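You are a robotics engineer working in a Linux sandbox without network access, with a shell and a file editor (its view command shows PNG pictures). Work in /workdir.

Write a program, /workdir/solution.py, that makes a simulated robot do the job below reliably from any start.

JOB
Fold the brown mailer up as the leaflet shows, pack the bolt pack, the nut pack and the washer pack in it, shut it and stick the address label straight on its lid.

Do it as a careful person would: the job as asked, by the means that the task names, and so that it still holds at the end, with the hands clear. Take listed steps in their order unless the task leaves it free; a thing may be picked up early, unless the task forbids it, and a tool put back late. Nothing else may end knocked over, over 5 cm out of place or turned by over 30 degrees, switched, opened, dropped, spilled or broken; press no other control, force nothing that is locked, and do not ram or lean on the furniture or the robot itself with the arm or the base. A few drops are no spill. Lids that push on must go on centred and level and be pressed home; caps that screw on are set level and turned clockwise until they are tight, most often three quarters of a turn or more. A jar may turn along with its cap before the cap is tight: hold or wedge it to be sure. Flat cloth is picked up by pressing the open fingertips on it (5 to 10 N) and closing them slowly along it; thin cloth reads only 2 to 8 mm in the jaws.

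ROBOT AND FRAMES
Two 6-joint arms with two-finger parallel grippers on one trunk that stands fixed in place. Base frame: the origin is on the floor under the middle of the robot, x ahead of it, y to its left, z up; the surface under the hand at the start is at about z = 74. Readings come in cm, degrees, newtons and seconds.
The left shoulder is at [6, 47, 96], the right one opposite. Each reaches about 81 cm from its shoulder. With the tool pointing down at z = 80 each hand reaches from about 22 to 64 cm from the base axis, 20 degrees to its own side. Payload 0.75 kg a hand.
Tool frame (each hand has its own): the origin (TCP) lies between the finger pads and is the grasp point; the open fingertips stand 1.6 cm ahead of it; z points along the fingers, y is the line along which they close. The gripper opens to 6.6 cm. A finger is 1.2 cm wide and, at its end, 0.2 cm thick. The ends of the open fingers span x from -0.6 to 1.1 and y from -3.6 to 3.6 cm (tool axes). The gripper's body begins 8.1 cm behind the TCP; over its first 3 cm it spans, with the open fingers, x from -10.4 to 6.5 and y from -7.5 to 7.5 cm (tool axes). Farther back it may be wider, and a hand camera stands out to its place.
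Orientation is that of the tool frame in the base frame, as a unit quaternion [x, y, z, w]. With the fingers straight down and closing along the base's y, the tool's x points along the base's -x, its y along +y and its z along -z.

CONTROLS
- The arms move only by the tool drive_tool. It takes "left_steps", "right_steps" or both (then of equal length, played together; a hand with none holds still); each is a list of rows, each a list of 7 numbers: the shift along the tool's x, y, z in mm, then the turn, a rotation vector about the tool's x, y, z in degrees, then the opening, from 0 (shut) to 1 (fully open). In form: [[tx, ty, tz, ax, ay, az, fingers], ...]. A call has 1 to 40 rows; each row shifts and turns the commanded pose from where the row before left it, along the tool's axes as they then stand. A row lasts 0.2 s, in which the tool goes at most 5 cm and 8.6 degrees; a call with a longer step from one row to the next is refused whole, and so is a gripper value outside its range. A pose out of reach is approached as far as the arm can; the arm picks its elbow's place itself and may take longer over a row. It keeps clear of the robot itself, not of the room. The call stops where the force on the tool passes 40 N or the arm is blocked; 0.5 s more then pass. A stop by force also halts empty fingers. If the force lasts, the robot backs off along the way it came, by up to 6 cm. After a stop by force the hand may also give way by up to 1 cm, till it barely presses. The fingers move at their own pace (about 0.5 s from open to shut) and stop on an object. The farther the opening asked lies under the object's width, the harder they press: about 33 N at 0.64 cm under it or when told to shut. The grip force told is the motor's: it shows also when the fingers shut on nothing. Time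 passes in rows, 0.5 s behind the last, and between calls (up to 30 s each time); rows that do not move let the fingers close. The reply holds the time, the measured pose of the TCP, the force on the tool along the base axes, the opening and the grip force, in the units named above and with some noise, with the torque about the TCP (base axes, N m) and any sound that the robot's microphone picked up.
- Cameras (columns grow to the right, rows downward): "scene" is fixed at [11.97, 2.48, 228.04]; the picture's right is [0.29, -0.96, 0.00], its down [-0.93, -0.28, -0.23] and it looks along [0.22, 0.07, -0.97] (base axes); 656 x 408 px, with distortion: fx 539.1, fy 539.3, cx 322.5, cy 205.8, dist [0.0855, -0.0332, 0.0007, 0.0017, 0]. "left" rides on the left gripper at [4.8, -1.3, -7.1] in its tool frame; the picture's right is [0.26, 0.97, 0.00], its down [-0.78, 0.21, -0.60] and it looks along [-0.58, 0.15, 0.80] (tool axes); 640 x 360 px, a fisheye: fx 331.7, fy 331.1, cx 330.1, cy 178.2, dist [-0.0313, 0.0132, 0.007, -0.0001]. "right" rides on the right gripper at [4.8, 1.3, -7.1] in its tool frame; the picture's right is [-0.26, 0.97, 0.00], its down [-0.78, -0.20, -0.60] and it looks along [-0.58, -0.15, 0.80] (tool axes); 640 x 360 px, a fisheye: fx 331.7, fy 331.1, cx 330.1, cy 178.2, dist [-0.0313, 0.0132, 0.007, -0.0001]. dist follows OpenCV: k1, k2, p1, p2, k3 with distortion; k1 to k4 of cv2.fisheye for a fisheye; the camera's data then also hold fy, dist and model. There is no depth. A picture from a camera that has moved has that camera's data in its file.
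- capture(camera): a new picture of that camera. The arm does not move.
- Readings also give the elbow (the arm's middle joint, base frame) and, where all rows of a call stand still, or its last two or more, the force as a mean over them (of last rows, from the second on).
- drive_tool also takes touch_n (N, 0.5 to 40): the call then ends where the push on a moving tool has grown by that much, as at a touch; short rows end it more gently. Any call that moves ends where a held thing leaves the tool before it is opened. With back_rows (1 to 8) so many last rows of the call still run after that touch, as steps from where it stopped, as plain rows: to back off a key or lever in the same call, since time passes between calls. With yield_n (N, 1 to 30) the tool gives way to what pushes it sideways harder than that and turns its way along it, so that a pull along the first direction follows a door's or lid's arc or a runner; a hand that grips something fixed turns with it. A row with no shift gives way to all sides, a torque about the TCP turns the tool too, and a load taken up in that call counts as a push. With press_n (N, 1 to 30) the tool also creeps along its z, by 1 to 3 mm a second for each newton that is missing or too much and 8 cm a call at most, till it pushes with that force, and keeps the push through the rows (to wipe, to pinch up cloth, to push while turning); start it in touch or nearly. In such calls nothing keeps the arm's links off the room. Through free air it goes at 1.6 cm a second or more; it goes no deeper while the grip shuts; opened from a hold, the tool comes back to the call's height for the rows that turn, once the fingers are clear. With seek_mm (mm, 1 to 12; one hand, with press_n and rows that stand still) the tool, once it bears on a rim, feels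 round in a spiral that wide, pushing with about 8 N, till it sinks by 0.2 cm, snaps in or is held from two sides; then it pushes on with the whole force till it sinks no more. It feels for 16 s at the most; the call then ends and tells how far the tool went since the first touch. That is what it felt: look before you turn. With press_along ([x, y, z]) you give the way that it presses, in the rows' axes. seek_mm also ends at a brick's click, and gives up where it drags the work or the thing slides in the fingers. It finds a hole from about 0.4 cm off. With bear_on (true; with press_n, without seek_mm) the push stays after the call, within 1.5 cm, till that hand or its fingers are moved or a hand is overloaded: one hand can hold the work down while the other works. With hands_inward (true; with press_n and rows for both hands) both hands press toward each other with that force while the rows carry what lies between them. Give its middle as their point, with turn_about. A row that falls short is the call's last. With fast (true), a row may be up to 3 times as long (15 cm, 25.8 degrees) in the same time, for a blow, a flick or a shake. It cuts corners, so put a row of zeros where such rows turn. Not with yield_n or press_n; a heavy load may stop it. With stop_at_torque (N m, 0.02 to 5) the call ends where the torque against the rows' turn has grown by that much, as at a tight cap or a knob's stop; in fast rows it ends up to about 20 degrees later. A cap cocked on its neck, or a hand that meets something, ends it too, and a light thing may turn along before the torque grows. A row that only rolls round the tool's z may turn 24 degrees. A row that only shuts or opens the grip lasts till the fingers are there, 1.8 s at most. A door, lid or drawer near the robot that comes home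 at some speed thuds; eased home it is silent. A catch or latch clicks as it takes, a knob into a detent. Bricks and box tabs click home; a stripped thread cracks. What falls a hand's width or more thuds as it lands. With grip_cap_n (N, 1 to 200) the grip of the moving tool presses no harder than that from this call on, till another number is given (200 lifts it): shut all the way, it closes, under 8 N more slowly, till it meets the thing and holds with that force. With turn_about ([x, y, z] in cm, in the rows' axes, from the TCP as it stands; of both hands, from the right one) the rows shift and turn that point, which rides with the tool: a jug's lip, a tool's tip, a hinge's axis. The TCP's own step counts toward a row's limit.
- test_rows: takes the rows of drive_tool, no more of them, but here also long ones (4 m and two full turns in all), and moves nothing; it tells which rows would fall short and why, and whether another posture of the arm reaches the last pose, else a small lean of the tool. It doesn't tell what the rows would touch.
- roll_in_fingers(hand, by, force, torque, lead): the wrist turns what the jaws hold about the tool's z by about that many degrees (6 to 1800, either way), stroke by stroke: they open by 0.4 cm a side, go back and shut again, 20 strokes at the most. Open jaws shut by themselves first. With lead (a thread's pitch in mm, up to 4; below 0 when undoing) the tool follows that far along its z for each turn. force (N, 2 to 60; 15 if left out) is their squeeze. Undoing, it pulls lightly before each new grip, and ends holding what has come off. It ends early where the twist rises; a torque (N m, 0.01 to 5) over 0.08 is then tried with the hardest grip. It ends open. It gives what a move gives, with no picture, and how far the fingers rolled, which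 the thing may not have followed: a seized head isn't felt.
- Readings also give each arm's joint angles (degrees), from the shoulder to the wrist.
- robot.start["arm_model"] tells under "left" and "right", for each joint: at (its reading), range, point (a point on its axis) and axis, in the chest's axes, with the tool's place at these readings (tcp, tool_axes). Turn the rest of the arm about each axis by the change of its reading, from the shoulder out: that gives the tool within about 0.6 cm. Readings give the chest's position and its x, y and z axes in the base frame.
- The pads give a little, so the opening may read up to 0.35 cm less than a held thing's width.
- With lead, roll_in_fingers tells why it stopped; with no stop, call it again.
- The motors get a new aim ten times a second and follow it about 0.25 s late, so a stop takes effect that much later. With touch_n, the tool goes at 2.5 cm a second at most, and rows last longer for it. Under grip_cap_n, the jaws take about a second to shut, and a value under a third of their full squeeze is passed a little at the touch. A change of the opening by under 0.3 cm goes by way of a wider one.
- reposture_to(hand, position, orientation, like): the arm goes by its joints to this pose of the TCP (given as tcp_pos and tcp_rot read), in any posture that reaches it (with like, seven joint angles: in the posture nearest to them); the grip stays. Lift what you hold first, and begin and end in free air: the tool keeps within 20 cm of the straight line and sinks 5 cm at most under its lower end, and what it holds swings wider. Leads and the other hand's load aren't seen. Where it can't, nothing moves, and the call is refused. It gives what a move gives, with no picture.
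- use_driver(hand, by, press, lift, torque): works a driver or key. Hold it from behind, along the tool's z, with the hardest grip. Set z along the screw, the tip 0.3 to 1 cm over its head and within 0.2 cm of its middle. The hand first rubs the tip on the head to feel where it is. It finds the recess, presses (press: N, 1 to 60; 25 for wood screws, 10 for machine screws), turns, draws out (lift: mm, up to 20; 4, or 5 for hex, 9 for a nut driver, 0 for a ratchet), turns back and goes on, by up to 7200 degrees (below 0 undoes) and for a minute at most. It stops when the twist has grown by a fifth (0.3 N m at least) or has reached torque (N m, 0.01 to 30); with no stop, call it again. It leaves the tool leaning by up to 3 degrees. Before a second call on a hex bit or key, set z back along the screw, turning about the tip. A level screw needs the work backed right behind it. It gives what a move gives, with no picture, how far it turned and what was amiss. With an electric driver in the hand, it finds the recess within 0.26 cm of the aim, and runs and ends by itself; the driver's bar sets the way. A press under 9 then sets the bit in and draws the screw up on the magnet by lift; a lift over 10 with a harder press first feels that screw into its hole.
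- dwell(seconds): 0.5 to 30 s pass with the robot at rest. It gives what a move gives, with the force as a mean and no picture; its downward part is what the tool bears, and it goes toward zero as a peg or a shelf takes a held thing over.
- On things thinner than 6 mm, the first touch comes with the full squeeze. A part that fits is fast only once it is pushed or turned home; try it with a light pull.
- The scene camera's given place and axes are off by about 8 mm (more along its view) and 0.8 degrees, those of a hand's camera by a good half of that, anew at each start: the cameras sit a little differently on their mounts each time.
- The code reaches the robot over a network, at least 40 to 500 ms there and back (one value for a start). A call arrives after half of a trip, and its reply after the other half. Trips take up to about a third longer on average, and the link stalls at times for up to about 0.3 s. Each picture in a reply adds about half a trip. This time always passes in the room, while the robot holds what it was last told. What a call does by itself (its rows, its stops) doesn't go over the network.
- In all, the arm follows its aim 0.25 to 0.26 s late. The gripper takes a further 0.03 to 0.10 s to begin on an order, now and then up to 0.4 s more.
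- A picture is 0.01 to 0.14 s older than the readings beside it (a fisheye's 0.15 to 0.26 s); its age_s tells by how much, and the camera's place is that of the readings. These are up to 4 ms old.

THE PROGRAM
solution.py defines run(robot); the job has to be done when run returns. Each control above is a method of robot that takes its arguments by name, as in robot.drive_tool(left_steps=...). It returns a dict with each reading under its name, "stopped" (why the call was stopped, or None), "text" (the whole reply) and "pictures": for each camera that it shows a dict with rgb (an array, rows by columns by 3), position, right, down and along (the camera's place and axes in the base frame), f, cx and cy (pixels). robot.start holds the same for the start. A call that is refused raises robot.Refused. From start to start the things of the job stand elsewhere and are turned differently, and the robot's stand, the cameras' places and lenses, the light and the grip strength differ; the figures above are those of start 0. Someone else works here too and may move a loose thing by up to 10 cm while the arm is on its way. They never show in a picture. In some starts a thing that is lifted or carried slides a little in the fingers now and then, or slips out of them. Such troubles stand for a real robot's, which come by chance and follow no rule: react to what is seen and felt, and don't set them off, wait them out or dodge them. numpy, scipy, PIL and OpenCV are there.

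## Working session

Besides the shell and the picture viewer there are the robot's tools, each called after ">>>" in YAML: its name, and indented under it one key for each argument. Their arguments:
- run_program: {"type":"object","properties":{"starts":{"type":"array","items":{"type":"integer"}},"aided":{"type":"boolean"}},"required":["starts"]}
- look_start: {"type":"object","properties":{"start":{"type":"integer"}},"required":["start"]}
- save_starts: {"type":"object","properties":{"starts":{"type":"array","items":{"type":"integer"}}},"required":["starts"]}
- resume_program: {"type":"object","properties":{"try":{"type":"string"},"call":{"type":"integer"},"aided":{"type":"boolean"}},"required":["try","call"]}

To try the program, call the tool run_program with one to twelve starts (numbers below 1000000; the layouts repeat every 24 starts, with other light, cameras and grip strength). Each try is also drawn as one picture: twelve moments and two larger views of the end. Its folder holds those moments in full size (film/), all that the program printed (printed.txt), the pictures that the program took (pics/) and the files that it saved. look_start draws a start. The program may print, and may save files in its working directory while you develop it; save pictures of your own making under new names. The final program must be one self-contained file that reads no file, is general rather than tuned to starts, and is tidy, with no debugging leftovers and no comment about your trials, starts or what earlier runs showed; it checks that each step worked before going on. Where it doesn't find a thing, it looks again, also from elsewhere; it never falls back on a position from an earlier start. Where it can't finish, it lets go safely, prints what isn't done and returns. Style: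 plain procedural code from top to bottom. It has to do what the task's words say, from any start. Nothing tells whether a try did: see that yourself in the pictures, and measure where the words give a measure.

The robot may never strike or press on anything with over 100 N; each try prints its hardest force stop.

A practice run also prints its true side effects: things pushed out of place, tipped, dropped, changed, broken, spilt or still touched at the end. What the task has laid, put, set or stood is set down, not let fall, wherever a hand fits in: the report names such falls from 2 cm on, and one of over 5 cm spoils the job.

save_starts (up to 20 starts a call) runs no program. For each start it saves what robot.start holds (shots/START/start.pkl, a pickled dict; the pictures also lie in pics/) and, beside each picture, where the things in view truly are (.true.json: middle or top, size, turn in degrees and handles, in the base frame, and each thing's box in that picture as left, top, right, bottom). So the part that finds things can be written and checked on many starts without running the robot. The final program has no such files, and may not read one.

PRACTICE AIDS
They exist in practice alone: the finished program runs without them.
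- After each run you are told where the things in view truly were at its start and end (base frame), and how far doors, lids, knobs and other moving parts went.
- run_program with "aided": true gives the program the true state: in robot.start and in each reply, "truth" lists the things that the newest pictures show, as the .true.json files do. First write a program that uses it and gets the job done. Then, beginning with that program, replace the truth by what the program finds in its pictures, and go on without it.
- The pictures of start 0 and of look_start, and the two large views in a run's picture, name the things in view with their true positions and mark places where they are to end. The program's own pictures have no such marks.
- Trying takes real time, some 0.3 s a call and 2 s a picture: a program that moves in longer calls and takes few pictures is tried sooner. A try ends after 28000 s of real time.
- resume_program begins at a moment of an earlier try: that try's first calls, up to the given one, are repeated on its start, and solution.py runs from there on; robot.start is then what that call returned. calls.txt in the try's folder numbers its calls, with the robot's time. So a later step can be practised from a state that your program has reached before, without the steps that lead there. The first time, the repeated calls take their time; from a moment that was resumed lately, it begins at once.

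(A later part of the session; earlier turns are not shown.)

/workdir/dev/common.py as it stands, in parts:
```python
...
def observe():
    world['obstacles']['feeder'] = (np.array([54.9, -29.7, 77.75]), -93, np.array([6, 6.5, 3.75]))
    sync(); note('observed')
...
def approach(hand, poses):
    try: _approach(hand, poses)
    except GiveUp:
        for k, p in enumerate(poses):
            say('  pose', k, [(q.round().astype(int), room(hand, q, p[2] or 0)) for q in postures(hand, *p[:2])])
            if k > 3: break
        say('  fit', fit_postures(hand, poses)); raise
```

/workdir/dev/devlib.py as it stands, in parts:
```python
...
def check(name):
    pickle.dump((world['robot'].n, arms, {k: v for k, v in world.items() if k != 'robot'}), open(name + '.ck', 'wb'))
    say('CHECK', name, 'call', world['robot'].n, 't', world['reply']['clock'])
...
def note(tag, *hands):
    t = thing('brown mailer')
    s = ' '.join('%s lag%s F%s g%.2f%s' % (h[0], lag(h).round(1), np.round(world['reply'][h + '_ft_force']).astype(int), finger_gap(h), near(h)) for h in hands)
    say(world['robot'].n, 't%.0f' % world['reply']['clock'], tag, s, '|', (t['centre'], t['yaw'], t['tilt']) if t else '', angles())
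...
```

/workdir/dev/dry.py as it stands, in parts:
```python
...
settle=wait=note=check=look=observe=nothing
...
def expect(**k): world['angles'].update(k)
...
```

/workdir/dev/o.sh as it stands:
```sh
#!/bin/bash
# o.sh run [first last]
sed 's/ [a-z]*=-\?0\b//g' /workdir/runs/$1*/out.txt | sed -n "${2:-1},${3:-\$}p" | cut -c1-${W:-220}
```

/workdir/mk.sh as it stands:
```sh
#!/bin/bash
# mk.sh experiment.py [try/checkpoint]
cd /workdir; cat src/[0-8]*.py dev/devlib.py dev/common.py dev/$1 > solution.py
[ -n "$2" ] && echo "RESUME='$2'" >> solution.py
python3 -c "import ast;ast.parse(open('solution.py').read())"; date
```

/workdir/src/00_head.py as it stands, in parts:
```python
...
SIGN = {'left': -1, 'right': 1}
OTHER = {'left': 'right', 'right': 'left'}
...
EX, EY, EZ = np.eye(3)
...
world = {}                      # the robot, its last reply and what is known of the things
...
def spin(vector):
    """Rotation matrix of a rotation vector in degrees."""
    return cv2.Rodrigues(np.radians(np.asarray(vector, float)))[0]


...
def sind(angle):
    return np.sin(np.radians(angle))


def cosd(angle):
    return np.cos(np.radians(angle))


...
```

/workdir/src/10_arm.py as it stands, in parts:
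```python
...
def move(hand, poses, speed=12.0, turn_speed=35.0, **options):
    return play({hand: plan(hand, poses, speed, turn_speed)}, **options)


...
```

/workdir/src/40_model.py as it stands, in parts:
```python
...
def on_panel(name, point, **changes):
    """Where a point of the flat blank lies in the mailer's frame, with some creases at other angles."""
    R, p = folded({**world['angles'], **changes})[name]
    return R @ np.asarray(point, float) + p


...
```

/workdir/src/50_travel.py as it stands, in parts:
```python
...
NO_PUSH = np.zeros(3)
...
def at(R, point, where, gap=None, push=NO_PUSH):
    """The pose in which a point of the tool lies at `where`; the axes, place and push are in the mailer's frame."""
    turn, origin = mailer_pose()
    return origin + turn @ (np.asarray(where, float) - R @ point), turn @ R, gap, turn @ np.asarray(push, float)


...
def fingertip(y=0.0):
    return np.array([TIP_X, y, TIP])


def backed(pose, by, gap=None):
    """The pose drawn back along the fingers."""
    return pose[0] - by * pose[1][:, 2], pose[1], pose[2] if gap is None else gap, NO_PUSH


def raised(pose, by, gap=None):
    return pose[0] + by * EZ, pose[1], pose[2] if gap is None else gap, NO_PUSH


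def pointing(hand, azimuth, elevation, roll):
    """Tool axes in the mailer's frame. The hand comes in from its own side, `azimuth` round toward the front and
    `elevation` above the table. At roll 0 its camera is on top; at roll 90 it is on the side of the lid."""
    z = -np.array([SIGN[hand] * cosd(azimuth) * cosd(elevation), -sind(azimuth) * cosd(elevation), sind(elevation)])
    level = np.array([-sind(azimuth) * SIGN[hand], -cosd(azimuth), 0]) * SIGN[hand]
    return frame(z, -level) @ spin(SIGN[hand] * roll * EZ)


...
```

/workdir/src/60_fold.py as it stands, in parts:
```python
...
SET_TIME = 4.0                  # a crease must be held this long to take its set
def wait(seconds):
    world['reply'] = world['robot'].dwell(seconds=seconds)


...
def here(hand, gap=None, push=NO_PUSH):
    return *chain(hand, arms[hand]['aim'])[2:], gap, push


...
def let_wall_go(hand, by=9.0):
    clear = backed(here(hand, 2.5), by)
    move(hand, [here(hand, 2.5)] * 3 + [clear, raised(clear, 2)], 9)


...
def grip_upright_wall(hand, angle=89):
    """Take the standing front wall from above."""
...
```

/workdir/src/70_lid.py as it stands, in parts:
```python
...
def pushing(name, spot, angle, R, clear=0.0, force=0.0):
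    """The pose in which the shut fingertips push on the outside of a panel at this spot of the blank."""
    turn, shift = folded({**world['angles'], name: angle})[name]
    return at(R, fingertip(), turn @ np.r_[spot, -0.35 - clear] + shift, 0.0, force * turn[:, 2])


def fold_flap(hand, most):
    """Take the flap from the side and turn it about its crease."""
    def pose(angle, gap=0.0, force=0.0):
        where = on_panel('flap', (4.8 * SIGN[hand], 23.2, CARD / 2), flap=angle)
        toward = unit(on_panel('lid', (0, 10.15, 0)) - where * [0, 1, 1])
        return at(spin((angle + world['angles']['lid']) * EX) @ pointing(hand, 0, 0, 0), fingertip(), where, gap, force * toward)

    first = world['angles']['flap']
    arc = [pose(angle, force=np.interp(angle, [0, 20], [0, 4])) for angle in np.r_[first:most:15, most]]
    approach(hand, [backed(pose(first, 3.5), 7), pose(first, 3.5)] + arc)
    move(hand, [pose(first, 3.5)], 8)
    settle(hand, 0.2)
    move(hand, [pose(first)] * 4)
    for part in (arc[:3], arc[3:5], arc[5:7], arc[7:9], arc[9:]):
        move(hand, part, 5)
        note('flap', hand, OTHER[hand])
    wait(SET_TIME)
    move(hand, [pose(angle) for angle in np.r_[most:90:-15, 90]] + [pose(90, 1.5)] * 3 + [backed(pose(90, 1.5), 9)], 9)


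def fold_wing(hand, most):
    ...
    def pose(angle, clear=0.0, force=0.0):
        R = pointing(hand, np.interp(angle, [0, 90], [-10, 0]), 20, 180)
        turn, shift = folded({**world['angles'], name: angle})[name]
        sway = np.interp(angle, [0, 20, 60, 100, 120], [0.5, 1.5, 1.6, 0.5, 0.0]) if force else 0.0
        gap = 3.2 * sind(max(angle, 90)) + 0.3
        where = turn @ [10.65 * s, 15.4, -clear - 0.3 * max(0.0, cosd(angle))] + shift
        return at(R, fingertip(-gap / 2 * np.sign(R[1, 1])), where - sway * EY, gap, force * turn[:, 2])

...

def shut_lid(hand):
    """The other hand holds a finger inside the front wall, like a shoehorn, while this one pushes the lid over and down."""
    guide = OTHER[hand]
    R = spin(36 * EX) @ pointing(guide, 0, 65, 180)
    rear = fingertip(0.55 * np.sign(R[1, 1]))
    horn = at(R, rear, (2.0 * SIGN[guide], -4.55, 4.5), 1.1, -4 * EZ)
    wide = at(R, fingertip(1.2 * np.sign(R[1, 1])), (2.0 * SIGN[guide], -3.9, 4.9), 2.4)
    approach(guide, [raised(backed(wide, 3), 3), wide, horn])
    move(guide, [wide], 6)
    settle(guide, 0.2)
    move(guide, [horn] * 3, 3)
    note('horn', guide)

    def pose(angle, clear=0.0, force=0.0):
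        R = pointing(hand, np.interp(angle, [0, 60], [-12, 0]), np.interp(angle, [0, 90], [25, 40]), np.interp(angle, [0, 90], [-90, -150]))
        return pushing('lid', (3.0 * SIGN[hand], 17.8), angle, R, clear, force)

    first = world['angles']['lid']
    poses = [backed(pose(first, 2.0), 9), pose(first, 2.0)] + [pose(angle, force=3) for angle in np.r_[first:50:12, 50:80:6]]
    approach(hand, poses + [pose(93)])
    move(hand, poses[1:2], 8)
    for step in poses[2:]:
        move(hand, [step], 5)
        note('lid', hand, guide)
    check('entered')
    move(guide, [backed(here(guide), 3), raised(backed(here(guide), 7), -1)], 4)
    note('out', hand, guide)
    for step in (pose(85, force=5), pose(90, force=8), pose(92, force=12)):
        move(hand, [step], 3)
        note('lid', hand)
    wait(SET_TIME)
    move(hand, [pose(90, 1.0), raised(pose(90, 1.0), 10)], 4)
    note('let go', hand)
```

```bash
cd /workdir && dev/o.sh 045 | sed -E 's/ (.fe|.be|.ow|.wt|.iw|bw)=-?[0-9]*//g'
```

```text
187 t374 observed  | ([41.7, 2.2, 74.2], -90.0, 1) fw=90
CHECK moved call 187 t 373.9
192 t383 flap l lag[-0.2 -0.  -0. ] F[ 6 -2  0] g0.22 r lag[-0.   0.   0.1] F[4 3 8] g0.19 | ([41.6, 2.2, 74.1], -90.0, 0) fw=89 l=1 tf=28
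193 t385 flap l lag[-0.1  0.  -0.1] F[0 1 7] g0.19 r lag[-0.   0.   0.1] F[4 4 9] g0.19 | ([41.6, 2.2, 74.1], -90.0, 0) fw=89 l=2 tf=60
194 t387 flap l lag[-0.1 -0.  -0.3] F[-4  0  5] g0.19 r lag[-0.   0.   0.1] F[4 3 8] g0.19 | ([41.6, 2.1, 74.1], -90.0, 0) fw=89 l=2 tf=90
195 t388 flap l lag[-0.3  0.  -0.4] F[-8  2  6] g0.19 r lag[-0.   0.   0.1] F[2 2 8] g0.19 | ([41.6, 2.1, 74.1], -90.0, 0) fw=89 l=4 tf=119 llw=-15
196 t390 flap l lag[-0.7 -0.3 -0.5] F[-10   1   7] g0.22 r lag[0.  0.  0.1] F[2 2 9] g0.19 | ([41.8, 2.0, 74.1], -92.0, 0) fw=89 l=11 tf=143 llw=-30
198 t400 observed  | ([41.8, 2.0, 74.2], -91.0, 0) fw=88 llw=-14
CHECK flap call 198 t 400.1
203 t406 wing l lag[-0.3 -0.2 -0.3] F[12 -3 -7] g3.48 r lag[-0.1  0.   0.1] F[ 1 -1 10] g0.19 | ([41.7, 2.0, 74.2], -91.0, 1) fw=89 llw=10
204 t408 wing l lag[-0.5 -0.3 -0.2] F[12  1 -7] g3.46 r lag[-0.2  0.   0.1] F[ 2 -1 12] g0.19 | ([41.6, 2.1, 74.3], -90.0, 2) fw=89 llw=26
205 t409 wing l lag[-0.6 -0.6 -0.1] F[12  1 -7] g3.43 r lag[-0.2  0.   0.1] F[ 2 -1 12] g0.19 | ([41.5, 2.1, 74.3], -90.0, 2) fw=90 l=12 llw=68
206 t410 wing l lag[-0.9 -1.2 -0. ] F[ 5  2 -5] g3.48 r lag[-0.2  0.   0.1] F[ 2  0 10] g0.19 | ([41.6, 2.1, 74.3], -90.0, 2) fw=90 l=2 tf=84 llw=118
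207 t411 wing l lag[ 0.3 -0.4  0.6] F[-9  4  4] g2.35 r lag[-0.1  0.   0.1] F[ 1  0 10] g0.19 | ([41.6, 2.1, 74.1], -90.0, 0) fw=88 l=-4 tf=84 llw=144
209 t418 observed  | ([41.6, 2.1, 74.2], -90.0, 0) fw=88 llw=82
CHECK wing1 call 209 t 418.4
215 t429 holding l lag[ 0.1 -0.2  0. ] F[-4  2 17] g0.24 | ([41.8, 1.9, 74.4], -89.0, 3) fw=88
215 t429 observed  | ([41.8, 1.9, 74.4], -89.0, 3) fw=88
CHECK swap call 215 t 428.7
220 t436 wing r lag[-0.3  0.4 -0.2] F[15  3 -7] g3.40 l lag[-0.1 -0.3 -0. ] F[-4  5 20] g0.24 | ([41.6, 1.7, 74.5], -91.0, 4) fw=87 rlw=16
221 t437 wing r lag[-1.3  1.1 -0.1] F[11  2 -6] g3.43 l lag[-0.1 -0.3 -0. ] F[-3  4 17] g0.22 | ([41.5, 1.6, 74.5], -91.0, 4) fw=87 l=1 rlw=75
222 t438 wing r lag[-0.6  0.5 -0.2] F[11 -2 -8] g3.43 l lag[-0.1 -0.3 -0. ] F[-3  4 18] g0.22 | ([41.7, 1.7, 74.4], -90.0, 3) fw=87 l=1 rlw=87
223 t439 wing r lag[ 0.2 -0.1  0. ] F[ -7 -13   3] g3.48 l lag[ 0.3 -0.2  0. ] F[-3  4 15] g0.27 | ([42.2, 2.2, 74.5], -86.0, 3) fw=86 l=-2 rlw=95
224 t440 wing r lag[ 1.1 -0.8  0.2] F[-11  -9   2] g2.59 l lag[ 0.5 -0.   0. ] F[-4  4 15] g0.30 | ([42.6, 2.6, 74.4], -84.0, 2) fw=85 l=-6 rlw=99
227 t450 observed  | ([42.4, 2.5, 74.1], -85.0, 0) fw=85 tf=83 llw=81 rlw=58
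CHECK wing2 call 227 t 449.9
231 t456 horn l lag[-0.   0.2 -0.4] F[0 2 3] g1.08 | ([42.5, 2.6, 74.2], -85.0, 0) fw=85 rlw=58
235 t462 lid r lag[-1.1  0.8 -0. ] F[17  9 -4] g0.00 l lag[-0.2  0.2 -0.5] F[-1  2  2] g1.05 | ([42.6, 2.4, 74.5], -87.0, 4) fw=85 l=2 tf=83 rlw=58
236 t463 lid r lag[-1.1  0.6 -0.3] F[14  8 -5] g0.00 l lag[-0.2  0.2 -0.5] F[0 3 2] g1.05 | ([42.6, 1.8, 75.1], -93.0, 11) fw=85 l=3 tf=83 llw=80 rlw=58
237 t464 lid r lag[-0.9  0.6 -0.5] F[14  7 -5] g0.00 l lag[-0.2  0.2 -0.5] F[0 2 1] g1.08 | ([42.5, 0.3, 76.2], -107.0, 22) fw=85 l=3 tf=83 llw=80 rlw=58
238 t465 lid r lag[-0.6  0.2 -0.3] F[12  5 -3] g0.00 l lag[-0.3  0.2 -0.6] F[-1  1  2] g1.08 | ([42.3, -0.4, 77.7], -112.0, 36) fw=85 l=3 tf=83 llw=80 rlw=58
239 t466 lid r lag[ 0.1 -0.1 -0.1] F[11  4 -2] g0.00 l lag[-0.5  0.1 -0.7] F[-1  1  1] g1.11 | ([41.5, -1.0, 77.2], -118.0, 34) fw=88 l=2 tf=83 llw=80
240 t467 lid r lag[ 0.2 -0.3 -0.1] F[12  5 -3] g0.00 l lag[-0.5  0.2 -0.7] F[-2  1  0] g1.11 | ([41.4, -1.1, 77.1], -120.0, 34) fw=88 l=2 tf=83 llw=80
241 t467 lid r lag[ 0.5 -0.4  0. ] F[12  4 -2] g0.00 l lag[-0.6  0.1 -0.8] F[-2  1  0] g1.19 | ([41.0, -1.3, 76.8], -122.0, 31) fw=89 l=1 tf=80 llw=80
242 t468 lid r lag[ 0.9 -0.4  0.6] F[11  4  1] g0.00 l lag[-0.7  0.1 -0.8] F[-3  2  1] g1.16 | ([40.9, -1.4, 76.8], -122.0, 31) fw=89 tf=80 llw=80 rlw=58
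243 t469 lid r lag[ 1.4 -0.5  1.2] F[10  2  6] g0.00 l lag[-0.6  0.1 -0.8] F[-2  2  2] g1.16 | ([40.9, -1.4, 76.7], -122.0, 31) fw=89 l=1 tf=79 llw=80 rlw=58
244 t470 lid r lag[ 2.  -0.6  1.6] F[ 6 -2 11] g0.00 l lag[-0.6  0.1 -0.8] F[-3  2  2] g1.16 | ([41.0, -1.4, 76.6], -122.0, 28) fw=87 l=3 tf=79 llw=80 rlw=58
CHECK entered call 244 t 469.7
245 t473 out r lag[-0.  -0.1 -0.3] F[ 2 -1  3] g0.00 l lag[-0.2  0.  -0.5] F[ 4 -5 -7] g1.16 | ([37.5, 2.2, 78.5], -116.0, 11) fw=89 l=6
   >> 246 ['stopped in row 3 (left hand): the held thing left the tool; the commanded pose is now the measured one']
248 t476 lid r lag[-0.6 -0.2 -1.1] F[2 0 1] g0.00 BODY right wing 0.3 | ([37.1, 3.1, 74.1], -131.0, 0) fw=89 l=1 tf=79 llw=80 rlw=58
249 t477 lid r lag[-0.4 -0.2 -0.6] F[-4 -5  9] g0.00 BODY right wing 0.2 | ([37.1, 3.1, 74.2], -131.0, 0) fw=89 l=1 tf=79 llw=80 rlw=58
250 t478 lid r lag[-0.4 -0.1 -0.3] F[-1 -3 16] g0.00 BODY right wing 0.1 | ([37.1, 3.1, 74.2], -131.0, 0) fw=89 l=1 tf=79 llw=80 rlw=58
252 t486 let go r lag[-0.1  0.  -0.1] F[ 0  0 -6] g0.00 | ([37.1, 3.1, 74.1], -131.0, 0) fw=89 l=1 tf=79 rlw=58
252 t486 observed  | ([37.1, 3.1, 74.1], -131.0, 0) fw=89 l=1 tf=79 rlw=58
253 t492 observed  | ([37.1, 3.1, 74.1], -131.0, 0) fw=89 l=1 tf=79 rlw=58
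```

View /workdir/runs/045_start20/film.png

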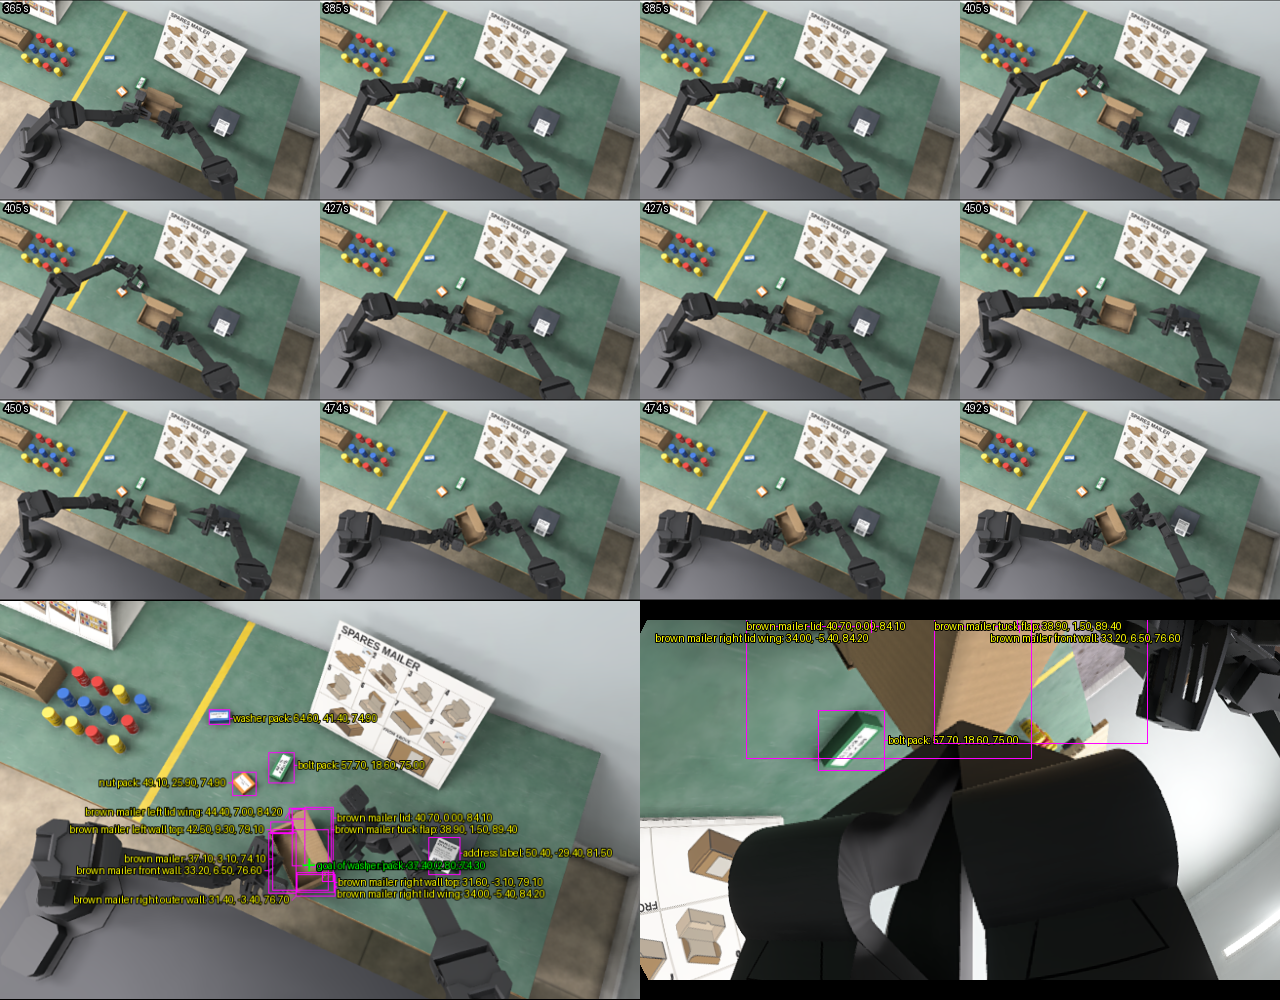

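```bash
cd /workdir && grep -n "^CARD" src/*.py; python3 - <<'E'
import re
s=open('src/70_lid.py').read()
s=s.replace("""+ [pose(90, 1.5)] * 3 + [backed(pose(90, 1.5), 9)], 9)
""","""+ [pose(90, 1.5)] * 3 + [backed(pose(90, 1.5), 5)], 9)
    note('rolled', hand)
    world['angles']['flap'] = 85

    def pinch(angle, clear=0.0, force=0.0):
        gap = 3.1 * sind(max(angle, 90)) + 0.6 + clear
        R = pointing(hand, 0, 0, 180)
        where = on_panel('lid', (3.5 * SIGN[hand], 20.15 + 2.9 * cosd(angle) + 0.6 * sind(angle) + clear, -0.1 - clear / 2))
        return at(R, fingertip(gap / 2 * np.sign(R[1, 1])), where, gap, -force * EZ)

    move(hand, [backed(pinch(85, 1.2), 6.5), pinch(85, 1.2)], 8)
    settle(hand, 0.2)
    for angle in range(100, 181, 20):
        move(hand, [pinch(angle - 10, force=2), pinch(angle, force=2)], 4)
        note('pinch', hand, OTHER[hand])
    move(hand, [(*pinch(180)[:2], 0.0, NO_PUSH)] * 3)
    wait(SET_TIME)
    note('pinched', hand)
    move(hand, [pinch(angle) for angle in range(165, 89, -15)] + [pinch(90, 1.2), backed(pinch(90, 1.2), 9)], 8)
""")
s=s.replace("np.interp(angle, [0, 20, 60, 100, 120], [0.5, 1.5, 1.6, 0.5, 0.0])","np.interp(angle, [0, 20, 45, 75, 90], [0.5, 1.2, 0.9, 0.2, 0.0])").replace("10.65 * s","10.5 * s")
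s=s[:s.index('def shut_lid')]+'''def shut_lid(hand):
    """Push the lid over and down. The other hand first holds the front wall, then guides the flap in like a shoehorn."""
    guide = OTHER[hand]

    def horn(lean, slope, z, gap, force=0.0):
        R = spin(lean * EX) @ pointing(guide, 0, slope, 180)
        return at(R, fingertip(gap / 2 * np.sign(R[1, 1])), (1.5 * SIGN[guide], -5.0 + (5.2 - z) * np.tan(np.radians(lean)), z), gap, -force * EZ)

    def pose(angle, clear=0.0, force=0.0):
        R = pointing(hand, np.interp(angle, [0, 60], [-12, 0]), np.interp(angle, [0, 90], [25, 40]), np.interp(angle, [0, 90], [-90, -150]))
        return pushing('lid', (1.0 * SIGN[guide], 16.3), angle, R, clear, force)

    first = world['angles']['lid']
    poses = [backed(pose(first, 2.0), 12), pose(first, 2.0)] + [pose(angle, force=3) for angle in np.r_[first:50:12, 50]]
    approach(hand, poses + [pose(93)])
    move(hand, poses[1:2], 8)
    for step in poses[2:]:
        move(hand, [step], 5)
        note('lid', hand, guide)
    check('half')
    for step in (horn(0, 50, 3.4, 0.6), horn(18, 58, 4.0, 0.9, 2), horn(36, 65, 4.4, 1.1, 4)):
        move(guide, [step], 3, 20)
        note('horn', hand, guide)
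    for angle in range(56, 81, 6):
        move(hand, [pose(angle, force=3)], 5)
        note('lid', hand, guide)
    check('entered')
    move(guide, [backed(here(guide), 3), raised(backed(here(guide), 7), -1)], 4)
    note('out', hand, guide)
    for step in (pose(85, force=5), pose(90, force=8), pose(92, force=12)):
        move(hand, [step], 3)
        note('lid', hand)
    wait(SET_TIME)
    move(hand, [pose(90, 1.0), raised(pose(90, 1.0), 10)], 4)
    note('let go', hand)
'''
open('src/70_lid.py','w').write(s)
E
cat > dev/e24.py <<'E'
def main(robot):
    observe()
    fold_flap('left', 152); expect(flap=100); observe(); check('flap')
    fold_wing('left', 140); expect(**{'left wing': 80}); observe(); check('wing1')
    let_wall_go('right'); grip_upright_wall('left', 88); observe(); check('swap')
    fold_wing('right', 140); expect(**{'right wing': 80}); observe(); check('wing2')
    shut_lid('right'); observe(); wait(5); observe()
E
cat dev/tmp.py; cat dev/dry.py
```

```text
src/30_blank.py:3:CARD = 0.3
def main(robot):
    world['angles'].update({k: 90 for k in CREASES if k not in ('lid', 'flap', 'left wing', 'right wing')}); world['place'][1] = 1.5
    del world['obstacles']['feeder']; world['obstacles']['feeder'] = (np.array([45,-32,77.75]),0,np.array([20,8,3.75]))
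    arms["right"].update(short=0, opening=0); arms["right"]["aim"]=best_q("right", wall_grip("right","front",90))
    carry('right', 'front', np.array([42., 2.5, -90.])); turn_wall('right', 'front', 89, 12); observe(); check('moved')
    fold_flap('left', 152); expect(flap=90); observe(); check('flap')
    fold_wing('left', 135); expect(**{'left wing': 80}); observe(); check('wing1')
    let_wall_go('right'); grip_upright_wall('left', 85); observe(); check('swap')
    fold_wing('right', 135); expect(**{'right wing': 80}); let_wall_go('left', 6); observe(); check('wing2')
    shut_lid('right'); observe(); wait(5); observe()
# kinematic dry run: dry.py eN.py x0 [angles]
import sys
exec(open('/workdir/dev/opt.py').read()); exec(open('/workdir/dev/'+sys.argv[1]).read()); DRY=True
world['place'][0]=float(sys.argv[2])
if len(sys.argv)>3: world['angles'].update(eval(sys.argv[3]))
import inspect
def play(routes,**o):
    for h,route in routes.items():
        worst={}
        for q,op,_ in route:
            c,r=arm_balls(h,q,op*FULL_GAP); oc,orr=arm_balls(OTHER[h],arms[OTHER[h]]['aim'],arms[OTHER[h]]['opening']*FULL_GAP)
            d=panel_distances(c); d['table']=c[:,2]-74
            for v in d.values(): v[TIP_BALLS]=99
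            m,y,hf=world['obstacles']['trunk']; d['TRUNK']=np.linalg.norm(np.maximum(np.abs(c-m)-hf,0),axis=1)
            m,y,hf=world['obstacles']['feeder']; d['FEEDER']=np.linalg.norm(np.maximum(np.abs(c-m)-hf,0),axis=1)
            d['OTHER']=np.min(np.linalg.norm(c[:,None]-oc,axis=2)-orr,axis=1)
            for n,v in d.items(): worst[n]=min(worst.get(n,99),np.min(v-r))
        Q=np.array([q for q,_,_ in route]); who=[f.function for f in inspect.stack()[1:6] if f.function not in('reposture','move','<module>','main')]
        bad=' '.join('%s %.1f'%(n,v) for n,v in sorted(worst.items(),key=lambda t:t[1]) if v<(3.2 if n in('TRUNK',) else 1.5 if n in('OTHER','FEEDER') else 0.7))
        if bad or who[-1] in sys.argv[4:] or (np.abs(Q[:,4]).min()<12 and who[0]!='swing_to'): print(h[0],who[0],who[-1],len(route),Q[-1].round().astype(int),'q4min %d'%np.abs(Q[:,4]).min(),bad)
        world['rows']=world.get('rows',0)+len(route)+3
        arms[h].update(aim=route[-1][0],opening=route[-1][1],push=route[-1][2])
def reposture(h,q):
    play({h:[(arms[h]['aim']+k*(q-arms[h]['aim']),arms[h]['opening'],NO_PUSH) for k in np.linspace(0,1,8)]})
def nothing(*a,**k): pass
settle=wait=note=check=look=observe=nothing
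def finger_gap(h): return arms[h]['opening']*FULL_GAP+0.7
def joints(h): return arms[h]['aim']
def lag(h): return np.zeros(3)
def expect(**k): world['angles'].update(k)
main(None); print('time',world['rows']*.2)
```

```bash
cd /workdir && (head -5 dev/tmp.py; tail -n +3 dev/e24.py) > dev/tmp2.py && ./mk.sh e24.py 045_start20/moved && python3 dev/dry.py tmp2.py 42
```

```text
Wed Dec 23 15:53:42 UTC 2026
r carry carry 6 [  45   42   98   87   32 -120] q4min 31 right top -0.3 right inner -0.3 right outer -0.0 right front ear 0.0 front 0.1
r turn_wall turn_wall 4 [  45   42   99   88   31 -122] q4min 30 front 0.1 right top 0.2 right inner 0.2 right outer 0.3 right front ear 0.5
l fold_flap fold_flap 7 [ 24  41  99 109  75   7] q4min 74 flap 0.7
l fold_flap fold_flap 6 [ 25  42 101 110  75 -25] q4min 74 flap 0.7
l fold_flap fold_flap 6 [ 25  44 101 111  76 -57] q4min 75 left wing 0.2
l fold_flap fold_flap 6 [ 25  46 100 111  76 -88] q4min 75 left wing -0.8 lid 0.7
l fold_flap fold_flap 7 [  24   49   96  110   76 -120] q4min 76 left wing -1.0 lid 0.2
l fold_flap fold_flap 20 [ 19  42 106 106  80 -59] q4min 75 left wing -1.0 lid 0.2
l fold_flap fold_flap 3 [  26   45   97  111   74 -145] q4min 73 flap 0.2 lid 0.4 left wing 0.4
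l fold_flap fold_flap 2 [  26   47   96  111   75 -145] q4min 74 flap -0.0 lid 0.4 left wing 0.4
l fold_flap fold_flap 2 [  26   48   94  111   75 -146] q4min 74 flap -0.0 lid 0.4 left wing 0.4
l fold_flap fold_flap 2 [  25   50   93  111   75 -146] q4min 74 lid 0.4 left wing 0.4 flap 0.5
l fold_flap fold_flap 2 [  25   51   91  110   75 -145] q4min 74 lid 0.4 left wing 0.4
l fold_flap fold_flap 3 [  25   51   91  110   75 -145] q4min 74 lid 0.1 left wing 0.1
l fold_flap fold_flap 13 [  15   39  106  102   82 -146] q4min 73 flap -0.0 lid 0.4 left wing 0.4
l fold_wing fold_wing 2 [  21   41   99   91   62 -137] q4min 62 left wing 0.7
l fold_wing fold_wing 2 [  24   41   99   94   60 -137] q4min 59 left wing 0.6
l fold_wing fold_wing 3 [  25   42   96   95   58 -135] q4min 58 left wing 0.4
l fold_wing fold_wing 11 [  13   38  100   83   69 -135] q4min 58 left wing 0.4
r let_wall_go let_wall_go 12 [  39   25  111   77   36 -114] q4min 30 right top 0.2 right inner 0.2 right outer 0.3 front 0.6 right front ear 0.6
l grip_upright_wall grip_upright_wall 6 [  41   37  108   94   33 -134] q4min 33 left wing -0.0 left top 0.3 left inner 0.3 left outer 0.4
l grip_upright_wall grip_upright_wall 6 [  41   37  108   94   33 -134] q4min 33 left wing -0.0 front 0.1 left top 0.2 left inner 0.2 left outer 0.3 left front ear 0.6
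r fold_wing fold_wing 2 [  27   43   93   94   58 -133] q4min 58 right wing 0.7
r fold_wing fold_wing 2 [  29   43   93   97   56 -133] q4min 55 right wing 0.6
r fold_wing fold_wing 3 [  31   45   89   96   54 -131] q4min 54 right wing 0.4
r fold_wing fold_wing 11 [  20   40   96   87   65 -132] q4min 54 right wing 0.4
r shut_lid shut_lid 8 [ 33  62  49  72  63 -11] q4min 62 lid -0.2 flap 0.3 right wing 0.7
r shut_lid shut_lid 2 [ 34  57  58  74  61 -16] q4min 60 flap -0.4 lid -0.4 right wing 0.4
r shut_lid shut_lid 2 [ 36  53  65  75  56 -25] q4min 55 lid -1.1 flap -0.9 right wing -0.9
r shut_lid shut_lid 2 [ 37  49  71  76  51 -34] q4min 51 flap -1.0 lid -0.9 right wing -0.8
r shut_lid shut_lid 2 [ 39  47  76  77  47 -42] q4min 46 flap -1.0 lid -1.0 right wing -0.5
r shut_lid shut_lid 2 [ 41  45  80  78  42 -50] q4min 42 flap -1.0 right wing -0.8 lid -0.4
r shut_lid shut_lid 1 [ 41  45  81  78  42 -52] q4min 41 right wing -0.8 flap -0.7 lid 0.1
l shut_lid shut_lid 3 [  44   36  102   69   30 -105] q4min 29 left wing -1.2 front 0.2
l shut_lid shut_lid 5 [ 51  32 107  55   9 -96] q4min 8 left wing -0.8 flap 0.6Traceback (most recent call last):
  File "/workdir/dev/dry.py", line 31, in <module>
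    main(None); print('time',world['rows']*.2)
    ~~~~^^^^^^
  File "<string>", line 10, in main
  File "lib", line 1163, in shut_lid
  File "lib", line 279, in move
  File "lib", line 268, in plan
GiveUp: the left hand cannot reach [36.2  4.5 79.4]
```

```bash
cd /workdir && python3 - <<'E'
s=open('src/70_lid.py').read()
s=s.replace("(horn(0, 50, 3.4, 0.6), horn(18, 58, 4.0, 0.9, 2), horn(36, 65, 4.4, 1.1, 4))","(horn(3, 55, 3.4, 0.6), horn(12, 75, 4.0, 0.8, 2), horn(22, 85, 4.2, 0.9, 3), horn(34, 85, 4.4, 1.1, 4))")
s=s.replace("""    for step in poses[2:]:
        move(hand, [step], 5)
        note('lid', hand, guide)
""","""    for step, angle in zip(poses[2:], np.r_[first:50:12, 50]):
        world['angles']['lid'] = angle
        move(hand, [step], 5)
        note('lid', hand, guide)
""").replace("""    for angle in range(56, 81, 6):
""","""    for angle in range(56, 81, 6):
        world['angles']['lid'] = angle
""").replace("""    for step in (pose(85, force=5)""","""    world['angles']['lid'] = 90
    for step in (pose(85, force=5)""").replace("[pose(90, 1.0), raised(pose(90, 1.0), 10)]","[pose(90, 1.0), backed(raised(pose(90, 1.0), 6), 6)]")
open('src/70_lid.py','w').write(s)
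E
./mk.sh e24.py 045_start20/moved && python3 dev/dry.py tmp2.py 42 | grep shut_lid
```

```text
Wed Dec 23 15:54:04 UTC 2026
r shut_lid shut_lid 8 [ 33  62  49  72  63 -11] q4min 62 lid -0.2 flap 0.3 right wing 0.7
r shut_lid shut_lid 2 [ 34  57  58  74  61 -16] q4min 60 flap -0.4 lid -0.4 right wing 0.4
r shut_lid shut_lid 2 [ 36  53  65  75  56 -25] q4min 55 lid -0.1 flap -0.0 right wing 0.6
r shut_lid shut_lid 2 [ 37  49  71  76  51 -34] q4min 51 lid 0.2 flap 0.5
r shut_lid shut_lid 2 [ 39  47  76  77  47 -42] q4min 46 lid 0.4 flap 0.7
r shut_lid shut_lid 2 [ 41  45  80  78  42 -50] q4min 42 lid 0.6
r shut_lid shut_lid 1 [ 41  45  81  78  42 -52] q4min 41 lid 0.6
l shut_lid shut_lid 4 [ 46  35 101  57  26 -93] q4min 26 flap -1.1 lid -1.0 left wing -0.9 front 0.1
l shut_lid shut_lid 6 [ 55  36  92  -2  33 -36] q4min 24 flap -1.0 lid -0.5 left wing -0.3
l shut_lid shut_lid 4 [ 61  38  89 -26  41 -12] q4min 34 flap -0.8
l shut_lid shut_lid 3 [ 65  38  94 -49  39  11] q4min 38 flap -0.2
r shut_lid shut_lid 1 [ 42  44  84  78  38 -59] q4min 38 right wing 0.7
```

```bash
cd /workdir && sed -i 's/(horn(3, 55, 3.4, 0.6), horn(12, 75, 4.0, 0.8, 2), horn(22, 85, 4.2, 0.9, 3), horn(34, 85, 4.4, 1.1, 4))/(horn(5, 38, 3.4, 0.6), horn(20, 36, 4.0, 0.8, 2), horn(34, 36, 4.3, 0.9, 3), horn(46, 40, 4.5, 1.1, 4))/' src/70_lid.py && ./mk.sh e24.py 045_start20/moved && python3 dev/dry.py tmp2.py 42 | grep shut_lid
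```

```text
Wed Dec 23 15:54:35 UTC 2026
r shut_lid shut_lid 8 [ 33  62  49  72  63 -11] q4min 62 lid -0.2 flap 0.3 right wing 0.7
r shut_lid shut_lid 2 [ 34  57  58  74  61 -16] q4min 60 flap -0.4 lid -0.4 right wing 0.4
r shut_lid shut_lid 2 [ 36  53  65  75  56 -25] q4min 55 lid -0.1 flap -0.0 right wing 0.6
r shut_lid shut_lid 2 [ 37  49  71  76  51 -34] q4min 51 lid 0.2 flap 0.5
r shut_lid shut_lid 2 [ 39  47  76  77  47 -42] q4min 46 lid 0.4 flap 0.7
r shut_lid shut_lid 2 [ 41  45  80  78  42 -50] q4min 42 lid 0.6
r shut_lid shut_lid 1 [ 41  45  81  78  42 -52] q4min 41 lid 0.6
l shut_lid shut_lid 3 [  41   38  109  104   35 -144] q4min 33 flap -1.1 left wing -0.7 lid 0.1 front 0.2 left top 0.4 left outer 0.4 left inner 0.5 left front ear 0.7Traceback (most recent call last):
  File "/workdir/dev/dry.py", line 31, in <module>
    main(None); print('time',world['rows']*.2)
    ~~~~^^^^^^
  File "<string>", line 10, in main
  File "lib", line 1164, in shut_lid
  File "lib", line 279, in move
  File "lib", line 268, in plan
GiveUp: the left hand cannot reach [36.7  5.2 79. ]
```

>>> resume_program:
  try: "045_start20"
  call: 187
  aided: true

```text
start 20: the program ran to its end; ended at 479 s after 57 calls; force stops 0; side effects: sp box front is still touched; sp box lid is still touched; sp box flap is still touched; sp box left dust is still touched; picture: runs/046_start20/film.png
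truly, at the start (base frame, cm): brown mailer middle [40.9, -0.7, 74.1], turned -88.0 degrees; bolt pack middle [57.6, 14.9, 75.0], turned 19.0 degrees; brown mailer inside top [41.3, -0.7, 74.3], turned -88.0 degrees; nut pack middle [45.2, 23.0, 74.9], turned 88.0 degrees; washer pack middle [64.6, 41.4, 74.9], turned 117.0 degrees; address label middle [50.4, -29.4, 81.5], turned -93.0 degrees; brown mailer right front ear middle [33.7, -11.4, 74.1], turned to -0.0 degrees (shut 90.0, open 0.0); brown mailer front wall middle [33.3, -0.9, 74.1], turned to 0.0 degrees (shut 90.0, open 0.0); brown mailer left front ear middle [33.1, 9.5, 74.1], turned to -0.0 degrees (shut 90.0, open 0.0); brown mailer right outer wall middle [41.2, -11.8, 74.1], turned to -0.0 degrees (shut 90.0, open 0.0); brown mailer left inner wall middle [40.4, 16.0, 74.1], turned to 0.0 degrees (shut 90.0, open 0.0); brown mailer left wall top middle [40.5, 13.2, 74.1], turned to -0.0 degrees (shut 90.0, open 0.0); brown mailer right wall top middle [41.3, -14.6, 74.1], turned to -0.0 degrees (shut 90.0, open 0.0); brown mailer left outer wall middle [40.6, 10.4, 74.1], turned to -0.0 degrees (shut 90.0, open 0.0); brown mailer right inner wall middle [41.3, -17.4, 74.1], turned to 0.0 degrees (shut 90.0, open 0.0); brown mailer right back ear middle [48.7, -11.0, 74.1], turned to 0.0 degrees (shut 90.0, open 0.0)
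truly, at the end (base frame, cm): brown mailer middle [40.9, 1.0, 74.3], turned -91.0 degrees; bolt pack middle [57.7, 18.6, 75.0], turned -1.0 degrees; brown mailer inside top [41.3, 1.0, 74.5], turned -91.0 degrees; nut pack middle [49.1, 25.9, 74.9], turned 66.0 degrees; washer pack middle [64.6, 41.4, 74.9], turned 117.0 degrees; address label middle [50.4, -29.4, 81.5], turned -93.0 degrees; brown mailer lid middle [43.3, 0.9, 83.8], turned to 25.5 degrees (shut 90.0, open 0.0); brown mailer front wall middle [35.7, 1.1, 76.6], turned to 91.5 degrees (shut 90.0, open 0.0); brown mailer tuck flap middle [38.9, 1.0, 87.4], turned to 83.1 degrees (shut 90.0, open 0.0); brown mailer left front ear middle [38.1, 9.3, 76.5], turned to 90.1 degrees (shut 90.0, open 0.0); brown mailer left inner wall middle [41.0, 8.8, 76.8], turned to 85.0 degrees (shut 90.0, open 0.0); brown mailer left wall top middle [40.9, 9.2, 79.3], turned to 94.1 degrees (shut 90.0, open 0.0); brown mailer left outer wall middle [41.0, 9.6, 76.8], turned to 90.4 degrees (shut 90.0, open 0.0); brown mailer left lid wing middle [43.8, 10.1, 84.1], turned to -12.4 degrees (shut 90.0, open 0.0); brown mailer back wall middle [45.9, 0.9, 77.0], turned to 91.6 degrees (shut 90.0, open 0.0); brown mailer right lid wing middle [41.5, -6.7, 83.0], turned to 83.4 degrees (shut 90.0, open 0.0)
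truly, parts that move: brown mailer right front ear turns from 90 (shut) to 0 (open) degrees: -0 at the start, -0 to 89.4 on the way, 89.4 at the end; brown mailer front wall turns from 90 (shut) to 0 (open) degrees: 0 at the start, 0 to 91.5 on the way, 91.5 at the end; brown mailer left front ear turns from 90 (shut) to 0 (open) degrees: -0 at the start, -0 to 90.1 on the way, 90.1 at the end; brown mailer right outer wall turns from 90 (shut) to 0 (open) degrees: -0 at the start, -0 to 89.5 on the way, 89.5 at the end; brown mailer left inner wall turns from 90 (shut) to 0 (open) degrees: 0 at the start, 0 to 98 on the way, 85 at the end; brown mailer left wall top turns from 90 (shut) to 0 (open) degrees: -0 at the start, -0 to 94.1 on the way, 94.1 at the end; brown mailer right wall top turns from 90 (shut) to 0 (open) degrees: -0 at the start, -0 to 94.4 on the way, 94.4 at the end; brown mailer left outer wall turns from 90 (shut) to 0 (open) degrees: -0 at the start, -0 to 90.4 on the way, 90.4 at the end
y({hand: plan(hand, poses, speed, turn_speed)}, **options)
                       ~~~~^^^^^^^^^^^^^^^^^^^^^^^^^^^^^^^^
  File "solution.py", line 268, in plan
    raise GiveUp('the %s hand cannot reach %s' % (hand, np.round(goal_p, 1)))
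<run_path>.GiveUp: the left hand cannot reach [36.8  4.5 79. ]
```

```bash
cd /workdir && cat > dev/l.sh <<'E'
#!/bin/bash
/workdir/dev/o.sh "$@" | sed -E 's/ (.fe|.be|.ow|.wt|.iw|bw)=-?[0-9]*//g; s/ +/ /g'
E
chmod +x dev/l.sh; dev/l.sh 046
```

```text
187 t374 observed | ([41.7, 2.2, 74.2], -90.0, 1) fw=90
192 t383 flap l lag[-0.1 0.1 -0. ] F[ 5 -2 0] g0.22 r lag[-0. 0.1 0. ] F[4 3 9] g0.19 | ([41.6, 2.2, 74.1], -90.0, 0) fw=89 l=1 tf=29
193 t385 flap l lag[ 0.1 0.1 -0.1] F[0 1 6] g0.19 r lag[-0. 0. 0.] F[5 3 8] g0.19 | ([41.6, 2.2, 74.1], -90.0, 0) fw=89 l=1 tf=61
194 t387 flap l lag[-0.1 0.1 -0.3] F[-5 3 7] g0.19 r lag[-0. 0. 0.] F[1 2 9] g0.19 | ([41.6, 2.1, 74.1], -90.0, 0) fw=89 l=2 tf=91
195 t389 flap l lag[-0.2 0. -0.4] F[-8 3 6] g0.19 r lag[-0. 0. 0.] F[1 1 9] g0.19 | ([41.6, 2.1, 74.1], -90.0, 0) fw=89 l=3 tf=119 llw=-15
196 t391 flap l lag[-0.7 -0.2 -0.5] F[-8 0 5] g0.22 r lag[0. 0. 0.] F[2 2 9] g0.19 | ([41.8, 2.0, 74.1], -92.0, 0) fw=89 l=11 tf=143 llw=-30
198 t400 rolled l lag[0.1 0. 0.1] F[ 7 -4 -7] g1.51 | ([41.8, 2.0, 74.2], -91.0, 1) fw=89 tf=84 llw=-14
201 t406 pinch l lag[ 0.5 -0.1 0.9] F[-5 4 12] g3.73 r lag[-0. 0. 0.1] F[1 1 9] g0.19 | ([41.7, 2.0, 74.1], -91.0, 0) fw=88 l=-2 tf=95 llw=-14
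202 t408 pinch l lag[ 1.1 -0.1 1.8] F[-2 2 15] g3.35 r lag[-0. 0. 0.1] F[ 1 2 10] g0.19 | ([41.7, 2.0, 74.1], -91.0, 0) fw=88 l=-5 tf=101 llw=-14
203 t409 pinch l lag[ 1.1 -0. 2.7] F[-1 1 18] g2.67 r lag[-0. 0. 0.1] F[ 1 1 10] g0.19 | ([41.7, 2.0, 74.1], -91.0, 0) fw=88 l=-6 tf=103 llw=-14
204 t410 pinch l lag[ 1.3 -0. 3.4] F[-3 1 22] g1.73 r lag[-0. 0. 0.1] F[ 1 1 10] g0.19 | ([41.7, 2.0, 74.1], -91.0, 0) fw=88 l=-7 tf=106 llw=-14
205 t411 pinch l lag[ 1.4 -0. 3.8] F[-4 1 23] g0.65 r lag[-0. 0. 0.1] F[ 1 1 10] g0.19 | ([41.7, 2.0, 74.1], -91.0, 0) fw=88 l=-7 tf=107 llw=-14
207 t417 pinched l lag[1.5 0. 3.9] F[ 0 0 22] g0.00 | ([41.7, 2.0, 74.1], -91.0, 0) fw=88 l=-6 tf=106 llw=-14
208 t420 observed | ([41.7, 2.0, 74.2], -91.0, 0) fw=88 llw=-14
CHECK flap call 208 t 420.0
212 t425 wing l lag[-0.5 -0.3 -0.2] F[12 -3 -6] g3.51 r lag[-0.1 -0. 0.1] F[ 0 -1 11] g0.19 | ([41.7, 2.0, 74.2], -91.0, 1) fw=89 llw=11
213 t427 wing l lag[-0.5 -0.3 -0.2] F[13 0 -6] g3.51 r lag[-0.1 -0. 0.1] F[ 0 -1 11] g0.19 | ([41.6, 2.0, 74.3], -91.0, 1) fw=89 llw=20
214 t428 wing l lag[-0.4 -0.6 0.3] F[12 0 -4] g3.48 r lag[-0.2 -0. 0.1] F[-1 0 11] g0.19 | ([41.6, 2.1, 74.3], -90.0, 2) fw=89 l=15 llw=29
215 t429 wing l lag[0.3 0. 0.4] F[11 3 -5] g3.48 r lag[-0.2 -0. 0.1] F[ 0 -1 12] g0.19 | ([41.6, 2.1, 74.3], -90.0, 2) fw=90 l=14 llw=18
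216 t430 wing l lag[1.2 0.3 0.7] F[-4 3 3] g2.38 r lag[-0.2 -0. 0.1] F[ 0 -1 11] g0.19 | ([41.6, 2.1, 74.3], -90.0, 1) fw=90 l=6 tf=84 llw=19
218 t438 observed | ([41.4, 2.2, 74.3], -89.0, 1) fw=90 l=2 llw=12
CHECK wing1 call 218 t 438.0
224 t448 holding l lag[ 0.3 -0.1 0.1] F[-2 2 18] g0.30 | ([41.8, 2.2, 74.2], -84.0, 0) fw=90 rlw=-1
224 t448 observed | ([41.8, 2.2, 74.2], -84.0, 0) fw=90 rlw=-1
CHECK swap call 224 t 448.5
229 t455 wing r lag[-0.4 0.1 -0.3] F[14 3 -8] g3.46 l lag[ 0.2 -0.2 0.1] F[-3 4 19] g0.30 | ([41.7, 2.1, 74.3], -85.0, 2) fw=90 rlw=14
230 t456 wing r lag[-0.4 0.4 -0.1] F[13 0 -6] g3.46 l lag[ 0.1 -0.2 0.1] F[-2 4 19] g0.27 BODY left wing 0.4 | ([41.7, 2.1, 74.3], -85.0, 2) fw=90 l=12 rlw=39
231 t457 wing r lag[-0.9 1. -0.1] F[12 1 -6] g3.48 l lag[ 0.2 -0.2 0.1] F[-2 4 18] g0.27 | ([41.7, 2.1, 74.3], -85.0, 2) fw=90 l=8 rlw=100
232 t459 wing r lag[-1. 1.2 0.2] F[-6 -6 2] g3.40 l lag[ 0.2 -0.2 0.1] F[-3 4 18] g0.30 | ([41.7, 2.0, 74.3], -85.0, 2) fw=90 l=1 tf=84 rlw=128
233 t460 wing r lag[0.5 0.3 0.8] F[-9 -6 3] g2.27 l lag[ 0.2 -0.2 0.1] F[-1 3 16] g0.27 | ([41.7, 2.0, 74.2], -85.0, 0) fw=89 l=-3 tf=84 rlw=146
235 t467 observed | ([41.6, 1.9, 74.2], -87.0, 1) fw=88 rlw=84
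CHECK wing2 call 235 t 467.2
239 t474 lid r lag[-0.8 0.5 -0.4] F[15 9 -6] g0.00 BODY flap -0.4 l lag[ 0.1 -0.3 0.1] F[-1 1 16] g0.24 | ([41.7, 1.9, 74.2], -87.0, 1) fw=88 l=8 tf=84 llw=11 rlw=83
240 t475 lid r lag[-0.8 0.5 -0.4] F[15 9 -6] g0.00 BODY flap -0.3 l lag[ 0.1 -0.3 0.1] F[-2 1 16] g0.24 | ([41.6, 1.9, 74.2], -87.0, 1) fw=88 l=11 tf=84 llw=11 rlw=83
241 t476 lid r lag[-0.4 0.3 -0.1] F[14 9 -4] g0.00 BODY flap 0.0 l lag[ 0. -0.3 0.1] F[-1 2 17] g0.24 BODY left wing 0.5 | ([41.6, 1.8, 74.3], -87.0, 1) fw=88 l=17 tf=84 llw=7 rlw=8
242 t477 lid r lag[0.1 0.1 0.4] F[13 9 -2] g0.00 BODY lid 0.2 l lag[-0.1 -0.3 0. ] F[-2 3 17] g0.24 | ([41.4, 1.6, 74.3], -89.0, 2) fw=88 l=21 tf=84 llw=-14 rlw=83
243 t478 lid r lag[ 0.6 -0. 1. ] F[14 7 2] g0.00 BODY lid 0.3 l lag[-0.2 -0.4 0. ] F[-2 1 16] g0.24 | ([41.3, 1.5, 74.3], -89.0, 2) fw=88 l=25 tf=84 llw=-28 rlw=83
CHECK half call 243 t 477.6
244 t479 horn r lag[ 0.4 -0.3 0.6] F[9 3 0] g0.00 BODY right wing 0.3 l lag[-0.5 0.1 -0.3] F[-2 1 4] g0.68 | ([40.9, 1.0, 74.3], -91.0, 2) fw=92 l=26 tf=83 llw=-12 rlw=83
Traceback (most recent call last):
 File "solution.py", line 1236, in run
 try: main(px)
 ~~~~^^^^
 File "solution.py", line 1313, in main
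 shut_lid('right'); observe(); wait(5); observe()
 ~~~~~~~~^^^^^^^^^
 File "solution.py", line 1164, in shut_lid
 move(guide, [step], 3, 20)
 ~~~~^^^^^^^^^^^^^^^^^^^^^^
 File "solution.py", line 279, in move
 return play({hand: plan(hand, poses, speed, turn_speed)}, **options)
 ~~~~^^^^^^^^^^^^^^^^^^^^^^^^^^^^^^^^
 File "solution.py", line 268, in plan
 raise GiveUp('the %s hand cannot reach %s' % (hand, np.round(goal_p, 1)))
<run_path>.GiveUp: the left hand cannot reach [36.8 4.5 79. ]
```

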